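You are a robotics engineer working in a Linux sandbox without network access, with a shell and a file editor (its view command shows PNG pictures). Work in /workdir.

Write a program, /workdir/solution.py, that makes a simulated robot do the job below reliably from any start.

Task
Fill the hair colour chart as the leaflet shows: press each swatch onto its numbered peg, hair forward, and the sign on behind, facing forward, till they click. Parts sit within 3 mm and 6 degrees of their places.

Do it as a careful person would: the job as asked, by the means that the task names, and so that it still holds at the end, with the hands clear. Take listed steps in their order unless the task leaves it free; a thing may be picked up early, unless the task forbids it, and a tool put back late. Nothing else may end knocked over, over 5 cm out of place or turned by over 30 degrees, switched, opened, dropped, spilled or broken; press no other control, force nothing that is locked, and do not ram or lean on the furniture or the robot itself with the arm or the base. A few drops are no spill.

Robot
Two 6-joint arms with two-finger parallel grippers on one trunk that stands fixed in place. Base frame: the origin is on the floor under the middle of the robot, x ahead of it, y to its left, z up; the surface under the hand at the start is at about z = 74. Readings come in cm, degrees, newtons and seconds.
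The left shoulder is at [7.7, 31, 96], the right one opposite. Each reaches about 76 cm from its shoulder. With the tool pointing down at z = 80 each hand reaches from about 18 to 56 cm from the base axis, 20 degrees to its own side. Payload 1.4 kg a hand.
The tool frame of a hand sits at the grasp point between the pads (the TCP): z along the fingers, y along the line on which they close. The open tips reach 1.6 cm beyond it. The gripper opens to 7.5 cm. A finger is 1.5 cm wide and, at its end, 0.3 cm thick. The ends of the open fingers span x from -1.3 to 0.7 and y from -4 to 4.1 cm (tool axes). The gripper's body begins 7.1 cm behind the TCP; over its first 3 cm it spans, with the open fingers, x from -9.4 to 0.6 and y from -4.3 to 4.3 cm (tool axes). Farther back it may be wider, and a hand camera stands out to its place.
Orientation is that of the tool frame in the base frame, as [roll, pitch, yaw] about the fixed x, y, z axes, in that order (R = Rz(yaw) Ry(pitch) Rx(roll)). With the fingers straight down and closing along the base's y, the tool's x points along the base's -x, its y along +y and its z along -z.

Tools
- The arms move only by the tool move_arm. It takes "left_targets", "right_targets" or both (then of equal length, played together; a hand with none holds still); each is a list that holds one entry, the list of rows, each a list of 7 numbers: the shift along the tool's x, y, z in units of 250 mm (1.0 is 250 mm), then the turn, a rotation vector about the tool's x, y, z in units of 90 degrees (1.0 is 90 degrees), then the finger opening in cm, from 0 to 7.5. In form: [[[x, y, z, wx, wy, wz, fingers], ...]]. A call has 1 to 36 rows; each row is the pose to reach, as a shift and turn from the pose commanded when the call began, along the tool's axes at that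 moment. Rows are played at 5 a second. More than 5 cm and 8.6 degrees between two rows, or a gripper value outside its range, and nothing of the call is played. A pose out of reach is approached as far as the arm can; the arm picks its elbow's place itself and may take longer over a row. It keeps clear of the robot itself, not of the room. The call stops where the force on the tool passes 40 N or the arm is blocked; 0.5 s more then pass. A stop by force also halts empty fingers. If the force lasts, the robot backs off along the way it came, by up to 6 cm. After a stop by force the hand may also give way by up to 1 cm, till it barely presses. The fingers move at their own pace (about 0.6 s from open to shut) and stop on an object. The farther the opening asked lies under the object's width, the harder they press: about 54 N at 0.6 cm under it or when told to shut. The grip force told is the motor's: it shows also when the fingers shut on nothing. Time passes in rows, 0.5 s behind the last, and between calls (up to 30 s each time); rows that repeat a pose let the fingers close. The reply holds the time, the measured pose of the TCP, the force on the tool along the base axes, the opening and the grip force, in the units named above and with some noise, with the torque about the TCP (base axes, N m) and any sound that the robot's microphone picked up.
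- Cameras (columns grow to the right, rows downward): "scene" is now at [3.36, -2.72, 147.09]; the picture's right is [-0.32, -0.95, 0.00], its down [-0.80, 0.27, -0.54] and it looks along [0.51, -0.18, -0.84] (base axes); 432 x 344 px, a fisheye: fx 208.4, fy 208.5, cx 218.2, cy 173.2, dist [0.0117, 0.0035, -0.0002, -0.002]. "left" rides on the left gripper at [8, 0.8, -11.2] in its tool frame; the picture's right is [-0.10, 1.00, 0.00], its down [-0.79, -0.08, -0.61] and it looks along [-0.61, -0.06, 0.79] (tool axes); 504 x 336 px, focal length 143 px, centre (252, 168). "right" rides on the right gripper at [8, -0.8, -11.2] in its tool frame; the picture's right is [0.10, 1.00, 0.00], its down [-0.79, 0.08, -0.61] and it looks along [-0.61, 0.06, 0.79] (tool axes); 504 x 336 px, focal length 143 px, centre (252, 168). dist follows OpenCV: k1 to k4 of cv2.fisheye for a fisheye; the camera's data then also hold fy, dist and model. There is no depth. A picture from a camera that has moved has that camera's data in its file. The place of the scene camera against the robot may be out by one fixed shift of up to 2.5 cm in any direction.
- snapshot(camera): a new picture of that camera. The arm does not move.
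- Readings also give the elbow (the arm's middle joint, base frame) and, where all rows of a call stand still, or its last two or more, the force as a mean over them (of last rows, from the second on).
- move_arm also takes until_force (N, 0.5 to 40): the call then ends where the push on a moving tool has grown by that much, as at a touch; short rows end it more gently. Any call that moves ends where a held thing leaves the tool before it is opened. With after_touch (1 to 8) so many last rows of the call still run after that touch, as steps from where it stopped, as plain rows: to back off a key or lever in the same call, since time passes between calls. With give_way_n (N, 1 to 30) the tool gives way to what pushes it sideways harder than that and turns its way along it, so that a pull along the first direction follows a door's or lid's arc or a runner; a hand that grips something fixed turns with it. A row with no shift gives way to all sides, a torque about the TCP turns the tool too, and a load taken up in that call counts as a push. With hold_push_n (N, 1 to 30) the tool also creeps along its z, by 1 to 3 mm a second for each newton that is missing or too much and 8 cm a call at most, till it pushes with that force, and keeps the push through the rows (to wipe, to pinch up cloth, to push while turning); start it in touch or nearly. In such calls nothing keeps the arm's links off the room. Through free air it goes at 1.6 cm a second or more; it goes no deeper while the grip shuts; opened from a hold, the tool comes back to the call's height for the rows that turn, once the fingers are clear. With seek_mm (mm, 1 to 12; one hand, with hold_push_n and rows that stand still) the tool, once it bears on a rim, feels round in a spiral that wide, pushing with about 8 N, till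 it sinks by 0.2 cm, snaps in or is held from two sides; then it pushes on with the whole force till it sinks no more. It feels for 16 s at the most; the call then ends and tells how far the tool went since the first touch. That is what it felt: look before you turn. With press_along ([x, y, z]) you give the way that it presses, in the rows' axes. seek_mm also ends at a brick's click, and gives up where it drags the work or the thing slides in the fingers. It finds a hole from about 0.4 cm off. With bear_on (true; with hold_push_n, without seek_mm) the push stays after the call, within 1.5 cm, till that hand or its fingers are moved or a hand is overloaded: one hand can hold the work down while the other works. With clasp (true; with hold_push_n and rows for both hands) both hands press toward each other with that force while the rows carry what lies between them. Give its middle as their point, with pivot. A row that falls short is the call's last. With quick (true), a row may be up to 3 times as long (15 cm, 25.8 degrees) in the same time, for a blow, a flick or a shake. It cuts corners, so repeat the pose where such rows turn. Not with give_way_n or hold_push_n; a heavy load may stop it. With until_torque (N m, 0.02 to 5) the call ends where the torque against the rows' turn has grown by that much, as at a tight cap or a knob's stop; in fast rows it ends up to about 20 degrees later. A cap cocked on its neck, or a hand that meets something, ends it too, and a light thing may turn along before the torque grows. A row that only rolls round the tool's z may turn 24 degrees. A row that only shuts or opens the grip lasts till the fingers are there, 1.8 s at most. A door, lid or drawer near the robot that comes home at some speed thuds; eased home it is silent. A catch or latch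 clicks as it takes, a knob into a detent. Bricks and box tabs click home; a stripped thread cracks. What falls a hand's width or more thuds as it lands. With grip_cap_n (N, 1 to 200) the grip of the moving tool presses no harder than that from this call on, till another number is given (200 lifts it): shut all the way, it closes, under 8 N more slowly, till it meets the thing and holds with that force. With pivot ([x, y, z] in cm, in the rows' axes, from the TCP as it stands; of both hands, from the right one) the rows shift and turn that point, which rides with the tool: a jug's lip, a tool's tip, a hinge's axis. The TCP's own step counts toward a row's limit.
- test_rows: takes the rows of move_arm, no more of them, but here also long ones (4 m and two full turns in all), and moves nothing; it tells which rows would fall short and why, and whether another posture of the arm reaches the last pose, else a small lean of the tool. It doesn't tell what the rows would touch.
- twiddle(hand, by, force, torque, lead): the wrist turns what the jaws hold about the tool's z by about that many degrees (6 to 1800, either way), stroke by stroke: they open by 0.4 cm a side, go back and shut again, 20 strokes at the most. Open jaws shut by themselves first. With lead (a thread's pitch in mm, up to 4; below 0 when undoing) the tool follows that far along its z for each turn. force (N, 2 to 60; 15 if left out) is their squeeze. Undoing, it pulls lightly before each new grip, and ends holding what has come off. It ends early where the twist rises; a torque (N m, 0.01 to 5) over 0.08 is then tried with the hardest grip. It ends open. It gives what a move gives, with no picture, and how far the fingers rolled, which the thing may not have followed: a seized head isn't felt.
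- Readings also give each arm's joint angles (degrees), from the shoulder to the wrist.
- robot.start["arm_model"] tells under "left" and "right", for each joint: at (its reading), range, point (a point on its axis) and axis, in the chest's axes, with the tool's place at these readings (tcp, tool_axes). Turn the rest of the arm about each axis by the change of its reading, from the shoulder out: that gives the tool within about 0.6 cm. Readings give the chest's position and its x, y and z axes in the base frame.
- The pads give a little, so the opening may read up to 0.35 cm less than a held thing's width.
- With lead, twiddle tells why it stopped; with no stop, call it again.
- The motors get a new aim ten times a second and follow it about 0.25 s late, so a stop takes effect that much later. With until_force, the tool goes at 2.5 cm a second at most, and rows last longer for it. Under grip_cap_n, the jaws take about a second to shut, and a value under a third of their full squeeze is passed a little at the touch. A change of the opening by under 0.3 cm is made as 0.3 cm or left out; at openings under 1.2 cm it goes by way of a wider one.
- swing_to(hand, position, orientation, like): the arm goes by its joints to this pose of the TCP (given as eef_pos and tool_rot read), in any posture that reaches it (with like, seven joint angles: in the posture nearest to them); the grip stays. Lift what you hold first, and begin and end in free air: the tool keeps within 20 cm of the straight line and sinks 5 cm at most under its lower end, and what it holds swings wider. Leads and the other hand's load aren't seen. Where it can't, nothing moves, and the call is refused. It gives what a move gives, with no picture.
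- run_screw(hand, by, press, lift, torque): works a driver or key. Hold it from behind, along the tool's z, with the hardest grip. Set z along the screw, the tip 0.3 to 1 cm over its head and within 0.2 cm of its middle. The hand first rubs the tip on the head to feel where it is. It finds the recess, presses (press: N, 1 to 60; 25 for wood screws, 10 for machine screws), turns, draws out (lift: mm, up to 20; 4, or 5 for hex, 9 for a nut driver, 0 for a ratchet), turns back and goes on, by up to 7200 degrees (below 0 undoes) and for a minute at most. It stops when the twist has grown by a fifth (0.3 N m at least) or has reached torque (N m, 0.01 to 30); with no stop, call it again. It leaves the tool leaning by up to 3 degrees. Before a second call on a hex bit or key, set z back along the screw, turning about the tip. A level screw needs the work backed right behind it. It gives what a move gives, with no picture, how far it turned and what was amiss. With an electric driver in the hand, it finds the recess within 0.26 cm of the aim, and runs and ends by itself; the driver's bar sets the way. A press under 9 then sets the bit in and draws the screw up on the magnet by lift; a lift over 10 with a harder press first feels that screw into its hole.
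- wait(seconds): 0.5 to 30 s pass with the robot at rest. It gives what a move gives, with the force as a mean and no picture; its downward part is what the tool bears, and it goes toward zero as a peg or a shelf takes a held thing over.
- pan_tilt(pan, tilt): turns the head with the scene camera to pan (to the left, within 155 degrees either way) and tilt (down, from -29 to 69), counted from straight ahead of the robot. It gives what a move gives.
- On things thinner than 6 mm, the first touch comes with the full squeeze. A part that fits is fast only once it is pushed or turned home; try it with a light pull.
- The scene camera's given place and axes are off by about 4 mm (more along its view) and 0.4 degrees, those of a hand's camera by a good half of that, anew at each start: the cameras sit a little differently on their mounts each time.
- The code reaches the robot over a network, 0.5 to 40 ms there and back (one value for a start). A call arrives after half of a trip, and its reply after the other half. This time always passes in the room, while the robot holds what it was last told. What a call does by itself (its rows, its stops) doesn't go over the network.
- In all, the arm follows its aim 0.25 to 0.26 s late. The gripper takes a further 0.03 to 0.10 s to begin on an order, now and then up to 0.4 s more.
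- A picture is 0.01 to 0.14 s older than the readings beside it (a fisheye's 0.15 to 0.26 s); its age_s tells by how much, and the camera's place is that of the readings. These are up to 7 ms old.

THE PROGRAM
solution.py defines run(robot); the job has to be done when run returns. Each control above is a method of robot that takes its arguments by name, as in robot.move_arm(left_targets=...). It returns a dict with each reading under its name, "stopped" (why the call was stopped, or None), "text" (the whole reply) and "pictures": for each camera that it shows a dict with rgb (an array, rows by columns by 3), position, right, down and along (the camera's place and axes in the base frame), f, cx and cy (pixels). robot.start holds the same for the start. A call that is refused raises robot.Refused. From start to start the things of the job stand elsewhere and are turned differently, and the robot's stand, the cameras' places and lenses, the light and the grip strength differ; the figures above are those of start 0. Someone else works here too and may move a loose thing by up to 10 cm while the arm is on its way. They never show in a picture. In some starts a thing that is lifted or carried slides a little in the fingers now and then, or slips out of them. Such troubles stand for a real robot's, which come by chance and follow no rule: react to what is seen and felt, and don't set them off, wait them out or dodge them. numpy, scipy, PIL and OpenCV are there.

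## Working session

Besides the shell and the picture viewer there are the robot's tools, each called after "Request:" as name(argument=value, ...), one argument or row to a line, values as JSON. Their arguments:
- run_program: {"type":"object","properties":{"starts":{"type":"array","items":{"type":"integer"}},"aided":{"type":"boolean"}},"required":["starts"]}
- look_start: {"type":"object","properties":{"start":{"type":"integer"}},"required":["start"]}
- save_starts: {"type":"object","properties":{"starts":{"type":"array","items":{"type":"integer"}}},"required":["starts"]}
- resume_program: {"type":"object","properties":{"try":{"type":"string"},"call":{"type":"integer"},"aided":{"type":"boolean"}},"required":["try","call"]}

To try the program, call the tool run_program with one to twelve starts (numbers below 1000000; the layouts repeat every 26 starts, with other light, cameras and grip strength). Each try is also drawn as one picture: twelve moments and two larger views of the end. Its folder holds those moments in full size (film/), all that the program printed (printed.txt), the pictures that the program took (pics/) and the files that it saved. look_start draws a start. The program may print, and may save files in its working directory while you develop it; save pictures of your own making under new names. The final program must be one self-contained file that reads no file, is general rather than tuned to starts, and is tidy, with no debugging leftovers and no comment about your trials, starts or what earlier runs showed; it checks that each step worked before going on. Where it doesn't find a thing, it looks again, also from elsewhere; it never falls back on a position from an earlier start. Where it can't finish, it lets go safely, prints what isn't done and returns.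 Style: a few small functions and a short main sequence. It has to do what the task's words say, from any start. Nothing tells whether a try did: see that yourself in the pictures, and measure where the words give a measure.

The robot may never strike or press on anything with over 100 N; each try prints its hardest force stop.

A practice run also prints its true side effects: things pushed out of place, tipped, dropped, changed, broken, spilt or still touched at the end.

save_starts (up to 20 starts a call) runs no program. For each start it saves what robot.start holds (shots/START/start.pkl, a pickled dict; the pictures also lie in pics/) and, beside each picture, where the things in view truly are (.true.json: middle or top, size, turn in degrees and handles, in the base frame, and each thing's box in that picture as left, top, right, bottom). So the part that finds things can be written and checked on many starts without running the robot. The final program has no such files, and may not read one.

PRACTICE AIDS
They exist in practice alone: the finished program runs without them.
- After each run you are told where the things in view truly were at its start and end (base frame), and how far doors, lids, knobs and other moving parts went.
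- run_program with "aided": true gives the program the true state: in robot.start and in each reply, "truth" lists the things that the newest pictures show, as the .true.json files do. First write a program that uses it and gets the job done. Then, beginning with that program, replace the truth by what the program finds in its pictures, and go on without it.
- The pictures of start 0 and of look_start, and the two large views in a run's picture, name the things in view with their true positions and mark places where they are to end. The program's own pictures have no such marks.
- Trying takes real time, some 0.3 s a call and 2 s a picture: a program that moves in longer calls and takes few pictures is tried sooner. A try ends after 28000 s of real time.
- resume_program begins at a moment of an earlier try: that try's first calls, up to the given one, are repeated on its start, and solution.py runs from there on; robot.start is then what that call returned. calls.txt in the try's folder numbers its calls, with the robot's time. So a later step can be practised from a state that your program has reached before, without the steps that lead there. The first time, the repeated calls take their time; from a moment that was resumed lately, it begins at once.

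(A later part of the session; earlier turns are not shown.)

```bash
cd /workdir; sed -n 1,520p solution.py
```

```text
"""Fill the hair colour chart: twelve swatches and the sign are pressed onto their pegs.

The head camera maps the table. Each arm calibrates itself on the board, and its hand camera
guides every grasp and insertion. Units are cm and degrees; poses are 4 x 4 matrices.
"""
import contextlib
import copy
import itertools
from collections import namedtuple

import cv2
import numpy as np
from scipy.optimize import least_squares
from scipy.spatial.transform import Rotation

# ---------------------------------------------------------------- the things of the job

TABLE_Z = 74.0
BOARD_SIZE = (31.0, 23.0, 1.4)      # frame: middle of the top, x to the right, y to the back
BOARD_Z = TABLE_Z + BOARD_SIZE[2]
PEG_SIZE = (1.36, 0.58, 0.64)
PEG_TOP = 0.8                       # a part that misses its peg rests at this height
CLIP_SIZE = (2.6, 1.8, 1.8)         # frame: middle of the underside, hair along -y
HAIR_END = -6.5
HAIR_DROOP = 10                     # upside down, a swatch tips onto its hair by this angle
SIGN_FOOT = (17.0, 2.2, 1.8)        # frame: middle of the underside, lettering towards -y
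SIGN_PANEL = (16.9, 0.5, 5.0)
SIGN_HEIGHT = SIGN_FOOT[2] + SIGN_PANEL[2]

# In the leaflet's order: the back row from the left, then the front row.
SWATCHES = ("black", "chestnut", "copper", "golden", "platinum", "slate grey",
            "cherry red", "rose pink", "violet", "ink blue", "teal", "moss green")
# How far each lock of hair bends to the side, per length.
HAIR_SWEEP = dict(zip(SWATCHES, (0.15, -0.06, 0.06, -0.11, 0.1, -0.33, 0.05, 0.03, -0.09, -0.14, 0.03, -0.1)))
SIGN = "sign"
PLACES = {name: ((i % 6 - 2.5) * 4.9, 5.8 if i < 6 else -3.6, 0.0) for i, name in enumerate(SWATCHES)}
PLACES[SIGN] = (0.0, 9.9, 0.0)
SIGN_PEGS = ((-5.0, 9.9, 0.0), (5.0, 9.9, 0.0))
DOT_OFFSET, DOT_RADIUS = -5.0, 0.9
# How a swatch lies; a stranded one is on the board or across other things.
UPRIGHT, ON_SIDE, UPSIDE_DOWN, STRANDED = range(4)


class Setback(Exception):
    """A step did not work; the caller looks again and retries."""


# ---------------------------------------------------------------- poses

def pose(turn=(0, 0, 0), shift=(0, 0, 0)):
    """Pose(s) from rotation vector(s) and shift(s)."""
    turn, shift = np.broadcast_arrays(np.asarray(turn, float), np.asarray(shift, float))
    T = np.zeros(turn.shape[:-1] + (4, 4))
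    T[..., :3, :3] = Rotation.from_rotvec(np.radians(turn.reshape(-1, 3))).as_matrix().reshape(T[..., :3, :3].shape)
    T[..., :3, 3], T[..., 3, 3] = shift, 1
    return T


def at(x=0.0, y=0.0, z=0.0, yaw=0.0):
    x, y, z, yaw = np.broadcast_arrays(x, y, z, yaw)
    return pose(np.stack([0 * yaw, 0 * yaw, yaw], -1), np.stack([x, y, z], -1))


def from_vector(v):
    return pose(v[..., :3], v[..., 3:])


def to_vector(T):
    return np.r_[np.degrees(Rotation.from_matrix(T[:3, :3]).as_rotvec()), T[:3, 3]]


def inv(T):
    return np.linalg.inv(T)


def carry(T, points):
    """Points mapped by a pose, or by each of a stack of poses."""
    moved = np.asarray(points, float) @ np.swapaxes(T[..., :3, :3], -1, -2)
    return moved + (T[..., None, :3, 3] if T.ndim > 2 else T[:3, 3])


def yaw_of(T):
    return np.degrees(np.arctan2(T[1, 0], T[0, 0]))


def levelled(T, z):
    return at(T[0, 3], T[1, 3], z, yaw_of(T))


def around(T, shift, turn, steps):
    """Poses on a grid round T, shifted and turned on the table."""
    moves = grid(span(shift, shift / steps), span(shift, shift / steps), span(turn, turn / steps))
    return at(*(T[:3, 3] + moves * (1, 1, 0)).T, moves[:, 2]) @ at(*-T[:3, 3]) @ T


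def gap(A, B):
    """Distance and angle between two poses."""
    v = to_vector(inv(A) @ B)
    return np.linalg.norm(v[3:]), np.linalg.norm(v[:3])


def grid(*axes):
    return np.array(list(itertools.product(*axes)), float)


def span(half, step):
    return np.arange(-round(half / step), round(half / step) + 1) * step


# ---------------------------------------------------------------- the arm's kinematics

SIDES = {"left": 1, "right": -1}
JOINT_AXES = (2, 1, 1, 1, 0, 2)
LINKS = np.array([[2, 0, 0], [0, 0, 26.4], [-6, 0, 24.5], [0, 0, 7.4], [0, 0, 0], [4.39, 0, 16.62]])
LINK_LOADS = ((1, 1.5, (0, 0, 13)), (2, 1.0, (-4, 0, 12)), (3, 0.9, (0, 0, 7)), (5, 0.75, (1.5, 0, 6)))
JOINT_LOW = np.array([-100, -25, 27, -84, -80, -113])
JOINT_HIGH = np.array([100, 105, 160, 85, 80, 113])
EASY_LOW = JOINT_LOW + (0, 0, 12, 0, 0, 0)      # with a straighter elbow the hand is not where it reads


def link_frames(q):
    """Frames of the six links and of the tool, seen from the arm's base."""
    frames, T = [], np.eye(4)
    for angle, axis, link in zip(q, JOINT_AXES, LINKS):
        T = T @ pose(np.eye(3)[axis] * angle)
        frames.append(T)
        T = T @ pose(shift=link)
    return frames + [T]


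def forward(q):
    return link_frames(q)[-1]


def inverse(T):
    """Joint angles for tool pose(s) seen from the arm's base; out of reach, the elbow passes its limit."""
    R = T[..., :3, :3]
    wrist = T[..., :3, 3] - R @ LINKS[5]
    swing = np.arctan2(wrist[..., 1], wrist[..., 0])
    c, s = np.cos(swing)[..., None], np.sin(swing)[..., None]
    out, side, up = c * R[..., 0, :] + s * R[..., 1, :], c * R[..., 1, :] - s * R[..., 0, :], R[..., 2, :]
    pitch = np.arctan2(out[..., 2], up[..., 2]) % (2 * np.pi)
    r = np.hypot(wrist[..., 0], wrist[..., 1]) - LINKS[0, 0] - LINKS[3, 2] * np.sin(pitch)
    h = wrist[..., 2] - LINKS[3, 2] * np.cos(pitch)
    a, b = np.linalg.norm(LINKS[1:3], axis=1)
    crook = np.arctan2(-LINKS[2, 0], LINKS[2, 2])
    elbow = crook + np.arccos(np.clip((r * r + h * h - a * a - b * b) / (2 * a * b), -1, 1))
    bend = np.maximum(elbow, np.radians(JOINT_LOW[2] - 1)) - crook
    shoulder = np.arctan2(r, h) - np.arctan2(b * np.sin(bend), a + b * np.cos(bend))
    lean, roll = np.arcsin(np.clip(-side[..., 2], -1, 1)), np.arctan2(side[..., 0], side[..., 1])
    return np.degrees(np.stack([swing, shoulder, elbow, pitch - shoulder - bend - crook, lean, roll], -1))


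def joint_margin(q, low=EASY_LOW):
    return np.minimum(q - low, JOINT_HIGH - q).min(-1)


def jacobian(q):
    """Tool shift per degree of each joint."""
    frames = link_frames(q)
    return np.radians([np.cross(T[:3, axis], frames[-1][:3, 3] - T[:3, 3])
                       for T, axis in zip(frames, JOINT_AXES)]).T


def weight_torques(q):
    """Torques (N m) that the arm's own weight puts on its joints."""
    frames = link_frames(q)
    weights = [(link, carry(frames[link], point), mass) for link, mass, point in LINK_LOADS]
    return np.array([sum(mass * np.cross(point - T[:3, 3], [0, 0, -0.098]) @ T[:3, axis]
                         for link, point, mass in weights if link >= joint)
                     for joint, (T, axis) in enumerate(zip(frames, JOINT_AXES))])


# ---------------------------------------------------------------- fitting edge models to hand camera pictures
# An edge sample is a row: point (3), direction (3), polarity. Outlines run anticlockwise as the
# camera sees them; polarity is 1 where the outside is brighter, -1 where darker, 0 where unknown.

Fit = namedtuple("Fit", "pose share count")


def line(a, b, count, polarity):
    a, b = np.asarray(a, float), np.asarray(b, float)
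    points = a + (np.arange(count)[:, None] + 0.5) / count * (b - a)
    return np.c_[points, np.tile((b - a) / np.linalg.norm(b - a), (count, 1)), np.full(count, polarity)]


def box_edges(foot, size, eye, polarity, pitch=0.3, inset=0.2, face=None):
    """Silhouette of a box standing on `foot`, or the outline of its one face (axis, sign)."""
    half, unit = np.array(size) / 2, np.eye(3)
    centre = foot + unit[2] * half[2]
    faces = [(axis, sign) for axis in range(3) for sign in (-1, 1)]
    seen = [face] if face else [(a, s) for a, s in faces if s * (eye[a] - centre[a]) > half[a]]
    edges = []
    for (a, s), (b, t) in itertools.product(seen, faces):
        if a != b and (b, t) not in seen:
            middle = centre + unit[a] * s * half[a] + unit[b] * t * half[b]
            length = max(half[3 - a - b] - inset, 0.05)
            along = np.cross(unit[a] * s, unit[b] * t) * length
            edges.append(line(middle - along, middle + along, int(np.ceil(2 * length / pitch)), polarity))
    return np.vstack(edges)


def board_edges(view, T, filled):
    """The board's white top, the fields, dots and pegs that no part covers, and the sides of seated clips."""
    eye = view.eye(T)
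    edges = [box_edges((0, 0, 0), (30.85, 22.9, 0), eye, -1, 0.8, 0.5, (2, 1))]
    if SIGN not in filled:
        edges += [box_edges(peg, PEG_SIZE, eye, 1) for peg in SIGN_PEGS]
    c, s = np.cos(np.arange(12) * np.pi / 6), np.sin(np.arange(12) * np.pi / 6)
    for name in SWATCHES:
        x, y, _ = place = PLACES[name]
        if name not in filled:
            edges.append(box_edges(place, PEG_SIZE, eye, 1))
            field = box_edges((x, y - 2.8, 0), (4.05, 8.45, 0), eye, 1, 1.5, 0.6, (2, 1))
            edges.append(field[sample(view.grey, view.project(T, field[:, :3])) < 251])     # glare wipes it out
            if name != "platinum":
                edges.append(np.c_[x + DOT_RADIUS * c, y + DOT_OFFSET + DOT_RADIUS * s, 0 * c, -s, c, 0 * c, 1 + 0 * c])
        elif (distance := np.linalg.norm(eye - place)) < 24:
            sides = [box_edges(place, CLIP_SIZE, eye, 1, 0.5, 0.3, (axis, sign))
                     for axis, sign in ((0, -1), (0, 1), (1, 1)) if sign * (eye - place)[axis] > 0.35 * distance]
            edges += [side[side[:, 5] == 0] for side in sides]
    return unhidden(np.vstack(edges), eye, [PLACES[name][:2] for name in filled if name != SIGN])


def unhidden(edges, eye, swatches):
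    """The edge samples that no seated swatch hides from the eye."""
    for height, front in ((0.5, -6.4), (1.0, -5.8), (1.5, -4.5), (1.75, -0.9)):
        rise = (height - edges[:, 2:3]) / (eye[2] - edges[:, 2:3])
        x, y = ((edges[:, :2] + rise * (eye[:2] - edges[:, :2]))[:, None] - np.reshape(swatches, (-1, 2))).T
        edges = edges[(rise[:, 0] < 0) | ~((np.abs(x) < 1.35) & (y > front) & (y < 0.95)).any(0)]
    return edges


def drooped(points):
    return carry(at(y=-0.9) @ pose((HAIR_DROOP, 0, 0)) @ at(y=0.9), points)


def part_edges(name, eye, posture=UPRIGHT):
    """A part's clear edges: the clip's white top, or the outlines of the sign's dark foot and its panel."""
    if name != SIGN:
        edges = box_edges((0, 0, 0), CLIP_SIZE[::-1 if posture == ON_SIDE else 1], eye, -1, 0.25, 0.2, (2, 1))
        return np.c_[drooped(edges[:, :3]), edges[:, 3:]] if posture == UPSIDE_DOWN else edges
    panel = (0, 0, SIGN_FOOT[2]), SIGN_PANEL, eye
    foot = box_edges((0, 0, 0), SIGN_FOOT, eye, 1, 0.4)
    sight = foot[:, :3] - eye
    x, _, z = (eye + sight * (-eye[1] / sight[:, 1:2])).T
    foot = foot[(foot[:, 1] * eye[1] > 0) | (np.abs(x) > SIGN_FOOT[0] / 2 + 0.3) | (z > SIGN_HEIGHT + 0.5)]
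    side = np.sign(eye[1])
    face = box_edges(*panel, -side, 0.5, 0.3, (1, side))
    if posture != UPRIGHT:
        return np.vstack([foot, face[face[:, 2] > SIGN_FOOT[2] + 1]])
    return np.vstack([foot, box_edges(*panel, -1, 0.5, 0.2, (2, 1)), face[(face[:, 3] == 0) & (eye[1] < -3)]])


def finger_edges(opening):
    edges = []
    for side in (1, -1):
        for ends in (((-0.98, 0, 1.0), (-2.77, 0, -1.5)), ((0.6, 0.55, -0.2), (0.6, 0.3, 1.2)),
                     ((0.6, 1.7, -3.5), (0.6, 0.85, -1.5))):
            a, b = (np.add(ends, (0, opening / 2, 0)) * (1, side, 1))[::side]
            edges.append(line(a, b, 10, 1))
    return np.vstack(edges)


def corners(foot, size):
    return foot + grid((-0.5, 0.5), (-0.5, 0.5), (0, 1)) * size


def gripper_hulls(opening):
    """Convex pieces of the gripper as its camera sees them, in the tool frame."""
    finger = np.array([(0.6, 0, 1.7), (0.6, 0.3, 1.7), (-0.6, 0, 1.7), (-4.3, 0, -3.5), (0.6, 0, -6),
                       (0.6, 2.9, -5.8), (0.6, 2.4, -4.6), (-4.3, 2.9, -7)]) + (0, opening / 2, 0)
    return [finger, finger * (1, -1, 1), corners((-4.4, 0, -14), (10, 9.5, 8.4))]


def part_hulls(name, T):
    if name == SIGN:
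        hulls = [corners((0, 0, 0), SIGN_FOOT), corners((0, 0, SIGN_FOOT[2]), SIGN_PANEL)]
    else:
        hulls = [corners((0, 0, 0), CLIP_SIZE), hair_hull(name)]
    return [carry(T, hull) for hull in hulls]


def hair_hull(name):
    return np.array([(side * half + HAIR_SWEEP[name] * (-y - 0.9), y, z) for side in (-1, 1) for half, y, top in
                     ((0.8, -0.9, 1.3), (1.3, -3.0, 1.6), (1.3, -4.8, 1.5), (0.7, HAIR_END, 1.0)) for z in (0.2, top)])


def sample(image, pixels):
    flat = pixels.reshape(-1, pixels.shape[-2], 2).astype(np.float32)
    values = cv2.remap(image, flat[..., 0], flat[..., 1], cv2.INTER_LINEAR, borderMode=cv2.BORDER_REPLICATE)
    return values.reshape(pixels.shape[:-1] + image.shape[2:])


class View:
    """A pinhole picture, with the camera's pose and a mask of what is in the way."""

    def __init__(self, picture, camera):
        self.camera, self.f = camera, picture["f"]
        self.centre = np.array([picture["cx"], picture["cy"]]) - 0.5
        self.rgb = cv2.GaussianBlur(np.asarray(picture["rgb"], np.float32), (0, 0), 0.6)
        self.grey = self.rgb @ np.float32([0.5, 0.35, 0.15])
        self.hidden = np.zeros(self.grey.shape, np.uint8)

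    def project(self, T, points):
        p = carry(inv(self.camera) @ T, points)
        return p[..., :2] / np.maximum(p[..., 2:], 0.5) * self.f + self.centre

    def eye(self, T):
        return (inv(T) @ self.camera)[:3, 3]

    def covered(self, hulls, rim=1):
        """Mask of what these convex hulls (world points) cover."""
        mask = np.zeros_like(self.hidden)
        for hull in hulls:
            if carry(inv(self.camera), hull)[:, 2].max() > 1:
                outline = cv2.convexHull(np.round(self.project(np.eye(4), hull)).astype(np.int32))
                cv2.fillConvexPoly(mask, outline, 1)
                cv2.polylines(mask, [outline], True, 1, rim)
        return mask

    def without(self, hulls):
        """A copy in which these hulls are masked too."""
        view = copy.copy(self)
        view.hidden = self.hidden | self.covered(hulls, 3)
        return view

    def shows(self, pixels):
        size = np.array(self.grey.shape[::-1])
        index = np.clip(np.round(pixels), 0, size - 1).astype(int)
        return ((pixels > 4) & (pixels < size - 5)).all(-1) & (self.hidden[index[..., 1], index[..., 0]] == 0)

    def outline(self, T, edges):
        """Pixels and outward normals of edge samples."""
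        pixels = self.project(T, edges[:, :3])
        along = self.project(T, edges[:, :3] + 0.01 * edges[:, 3:6]) - pixels
        return pixels, along[..., ::-1] * (-1, 1) / (np.linalg.norm(along, axis=-1, keepdims=True) + 1e-9)

    def find_edges(self, pixels, normals, polarity, reach):
        """Offset along each normal to the clearest edge within reach, and its contrast."""
        offsets = np.arange(-reach - 1, reach + 1.01, 0.5)
        rays = pixels[:, None] + offsets[:, None] * normals[:, None]
        profile = np.mean([sample(self.grey, rays + k * (normals[:, None, ::-1] * (1, -1))) for k in (-0.7, 0, 0.7)], 0)
        slope = profile[:, 2:] - profile[:, :-2]
        slope = np.where(polarity[:, None] == 0, np.abs(slope), slope * polarity[:, None])
        a, b, c, offsets = slope[:, :-2], slope[:, 1:-1], slope[:, 2:], offsets[2:-2]
        peaks = b * (b >= a) * (b >= c)
        best = np.arange(len(b)), np.argmax(peaks * np.exp(-0.5 * (offsets / reach) ** 2), 1)
        vertex = (a - c)[best] / np.minimum((a - 2 * b + c)[best], -1e-6) / 4
        return offsets[best[1]] + np.clip(vertex, -0.5, 0.5), peaks[best]

    def edge_scores(self, poses, edges, blur):
        """How well the edges lie on the picture's contrasts, for each pose."""
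        grey = cv2.GaussianBlur(np.log(self.grey + 15), (0, 0), blur)
        slopes = np.dstack(np.gradient(grey)[::-1]) * blur
        scores = []
        for chunk in np.array_split(poses, 1 + len(poses) * len(edges) // 200000):
            pixels, normals = self.outline(chunk, edges)
            slope = (sample(slopes, pixels) * normals).sum(-1) * edges[:, 6]
            scores.append((np.clip(slope, -0.06, 0.06) * self.shows(pixels)).mean(-1))
        return np.concatenate(scores)

    def fit(self, expected, edges, spread, start=None, reaches=(3, 2, 1.5, 1.5)):
        """The pose that lays the edges on the picture; `spread` is how far it may be from `expected`."""
        v = np.zeros(6) if start is None else to_vector(inv(expected) @ start)
        prior = np.diag(1 / np.square(spread))
        for reach in reaches:
            pixels, normals = self.outline(expected @ from_vector(v), edges)
            offset, contrast = self.find_edges(pixels, normals, edges[:, 6], reach)
            shown, found = self.shows(pixels), pixels + offset[:, None] * normals
            trust = shown * np.clip((contrast - 1.5) / 5, 0, 1)
            for _ in range(3):
                trials = expected @ from_vector(v + np.vstack([np.zeros(6), 1e-3 * np.eye(6)]))
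                misses = ((self.project(trials, edges[:, :3]) - found) * normals).sum(-1)
                J, miss = (misses[1:] - misses[0]) / 1e-3, misses[0]
                weight = trust / (1 + (3 * miss / reach) ** 2) / 0.4 ** 2
                v = v - np.linalg.solve((J * weight) @ J.T + prior, (J * weight) @ miss + prior @ v)
        count = int(((trust > 0.2) & (np.abs(miss) < 0.8)).sum())
        return Fit(expected @ from_vector(v), count / max(shown.sum(), 1), count)


# ---------------------------------------------------------------- one arm

STIFFNESS = np.array([1.2, 1.2, 1.2, 0.17, 0.17, 0.17])        # N m per degree
FRICTION = np.array([0.21, 0.8, 0.48, 0.39, 0.3, 0.3])         # degrees by which a joint trails its aim
MOUNT_SPREAD = (0.15, 0.15, 0.15, 0.2, 0.2, 0.3)
# Calibration: base pose (6), joint zeros (6), sag of three joints per N m, play of the base joint.
ERROR_SPREAD = np.array([0.15, 0.15, 0.05, 2.5, 2.5, 0.4, 1, 0.7, 0.7, 3, 3, 3, 0.06, 0.06, 0.15, 0.1])
ERROR_MEAN = np.array([0] * 12 + [0.07, 0.05, 0.05, 0.22])


def yielding(q):
    """Degrees by which each joint's aim must lead it, per newton that the tool is to exert."""
    return np.degrees(jacobian(q).T) / 100 / STIFFNESS[:, None]


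def camera_pose(picture):
    axes = np.array([picture["right"], picture["down"], picture["along"]], float).T
    return pose(np.degrees(Rotation.from_matrix(axes).as_rotvec()), picture["position"])


class Arm:
    """Moves by joint angles, making up for the joints' friction and for what the readings miss."""

    def __init__(self, robot, side):
        self.robot, self.side = robot, side
        self.home = at(6, 30 * SIDES[side], 96)
        self.error = ERROR_MEAN.astype(float)
        self.q, self.lag, self.clicks, self.pops = None, 0.0, 0, 0
        self.load, self.held = None, None               # the part held and its pose in the tool frame
        self.source, self.posture = None, UPRIGHT       # where and how it lay
        self.as_taken, self.trusted, self.slides, self.parked = None, False, 0, False
        self.read(robot.start)
        self.aim, self.grip = self.q, min(self.opening, 7.5)
        self.mount = inv(self.home @ forward(self.q)) @ camera_pose(robot.start["pictures"][side])

    def read(self, reply):
        a, sign = np.array(reply[self.side + "_joint angles"]), SIDES[self.side]
        q = np.array([-sign * a[0], a[1], a[3], a[4], -sign * (a[5] - 90), -sign * a[6]])
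        miss = reply[self.side + "_eef_pos"] - (self.home @ forward(q))[:3, 3]
        q = q + np.linalg.pinv(jacobian(q), 0.05) @ miss
        if self.q is not None:
            self.lag = np.clip(self.lag - (q[0] - self.q[0]) / max(self.error[15], 0.05), -1, 1)
        self.q, self.opening, self.reply = q, reply[self.side + "_width"], reply
        self.clicks += sum(str(reply.get("heard")).count(sound) for sound in ("snap", "click"))
        self.pops += str(reply.get("heard")).count("pop")       # a seated part has come off its peg

    def flex(self, q, error):
        """True joint angles less the read ones, without the base joint's play."""
        return error[6:12] + np.r_[0, error[12:15] * weight_torques(q)[1:4], 0, 0]

    def true_pose(self, q, lag=0.0, error=None):
        error = self.error if error is None else error
        angles = q + self.flex(q, error) + np.eye(6)[0] * lag * error[15]
        return self.home @ from_vector(error[:6]) @ forward(angles)

    @property
    def tool(self):
        return self.true_pose(self.q, self.lag)

    def joints_for(self, T):
        """Joint readings at which the tool is truly at T (one pose or a stack)."""
        q = inverse(inv(self.home @ from_vector(self.error[:6])) @ T)
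        return q - self.flex(q if q.ndim == 1 else np.array([0, 50, 60, 60, 0, 0]), self.error)

    def play(self, aims, grip=None):
        """Send joint aims to the motors, as rows no longer than the robot takes."""
        self.grip, self.parked = self.grip if grip is None else float(np.clip(grip, 0, 7.5)), False
        path = [self.aim]
        for aim in np.clip(aims, JOINT_LOW - 1, JOINT_HIGH + 1):
            distance, angle = gap(forward(path[-1]), forward(aim))
            count = 1 + int(max(distance / 3.5, angle / 6, np.abs(aim - path[-1]).max() / 6))
            path += list(np.linspace(path[-1], aim, count + 1)[1:])
        for first in range(1, len(path), 36):
            chunk = path[first:first + 36]
            steps = [to_vector(inv(forward(self.aim)) @ forward(aim)) for aim in chunk]
            rows = [[*map(float, v[3:] / 25), *map(float, v[:3] / 90), self.grip] for v in steps]
            self.read(self.robot.move_arm(**{self.side + "_targets": [rows]}))
            self.aim = self.q if self.reply["stopped"] else chunk[-1]
            if self.reply["stopped"]:
                raise Setback(f"the {self.side} arm was stopped: {self.reply['stopped']}")

    def drag(self, step):
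        """How far the aim must lead the joints to move them by this step."""
        friction = FRICTION * (1 + 0.06 * np.eye(6)[1] * (weight_torques(self.q)[1] - 10))
        return friction * np.clip(step / 0.08, -1, 1)

    def glide(self, path, grip=None, hold=1, lead=0.0):
        """Move through joint positions; with a lead, the motors bear on whatever is in touch."""
        if joint_margin(path[-1], JOINT_LOW) < -2.5:
            raise Setback(f"the {self.side} arm cannot reach that far")
        aims = [q + lead + self.drag(q - previous) for q, previous in zip(path, [self.q, *path])]
        self.play(aims + aims[-1:] * hold, grip)

    def joints_to(self, T):
        """Like joints_for, but taking up the base joint's play from where it is now."""
        q = self.joints_for(T)
        step = q[0] - (self.q[0] + self.lag * self.error[15])
        q[0] = self.q[0] if abs(step) < 0.05 else q[0] + np.sign(step) * self.error[15]
        return q

    def within_reach(self, T):
        """T, drawn towards the arm's base as far as the elbow needs."""
        inward = (self.home - T)[:2, 3] / np.linalg.norm((self.home - T)[:2, 3])
        poses = at(*np.outer(inward, np.arange(0, 12, 0.2))) @ T
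        return poses[np.argmax(self.joints_for(poses)[:, 2] > EASY_LOW[2] + 3)]

    def straight(self, T, grip=None, lead=0.0):
        """Move the tool along a straight line."""
        start = self.tool
        v = to_vector(inv(start) @ T)
        count = 1 + int(max(np.linalg.norm(v[3:]) / 1.5, np.linalg.norm(v[:3]) / 4.5))
        self.glide([self.joints_to(start @ from_vector(v * k / count)) for k in range(1, count + 1)], grip, 0, lead)

    def rise(self, height):
        self.straight(self.within_reach(at(z=height) @ self.tool))

    def settle(self, T, tolerance, tries=4):
        """Close in on T, urging on the joints that stick; returns the distance left."""
        lead = np.zeros(6)
        for attempt in range(tries):
            distance, angle = gap(self.tool, T)
            if distance < tolerance and angle < 1:
                break
            if attempt == 2 and distance > 0.4:
                self.rest()
            step = self.joints_to(T) - self.q
            self.straight(T, lead=lead)
            left = self.joints_to(T) - self.q
            lead = np.where(left * step > 0, lead + np.clip(0.7 * left, -0.5, 0.5), 0)
        return gap(self.tool, T)[0]

    def set_grip(self, opening):
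        self.play([self.q] * 4, opening)

    def rest(self):
        """Tell the robot the present pose outright, so that rows count from a known aim."""
        T = self.home @ forward(self.q)
        angles = Rotation.from_matrix(T[:3, :3]).as_euler("xyz", degrees=True)
        self.aim = self.q
```

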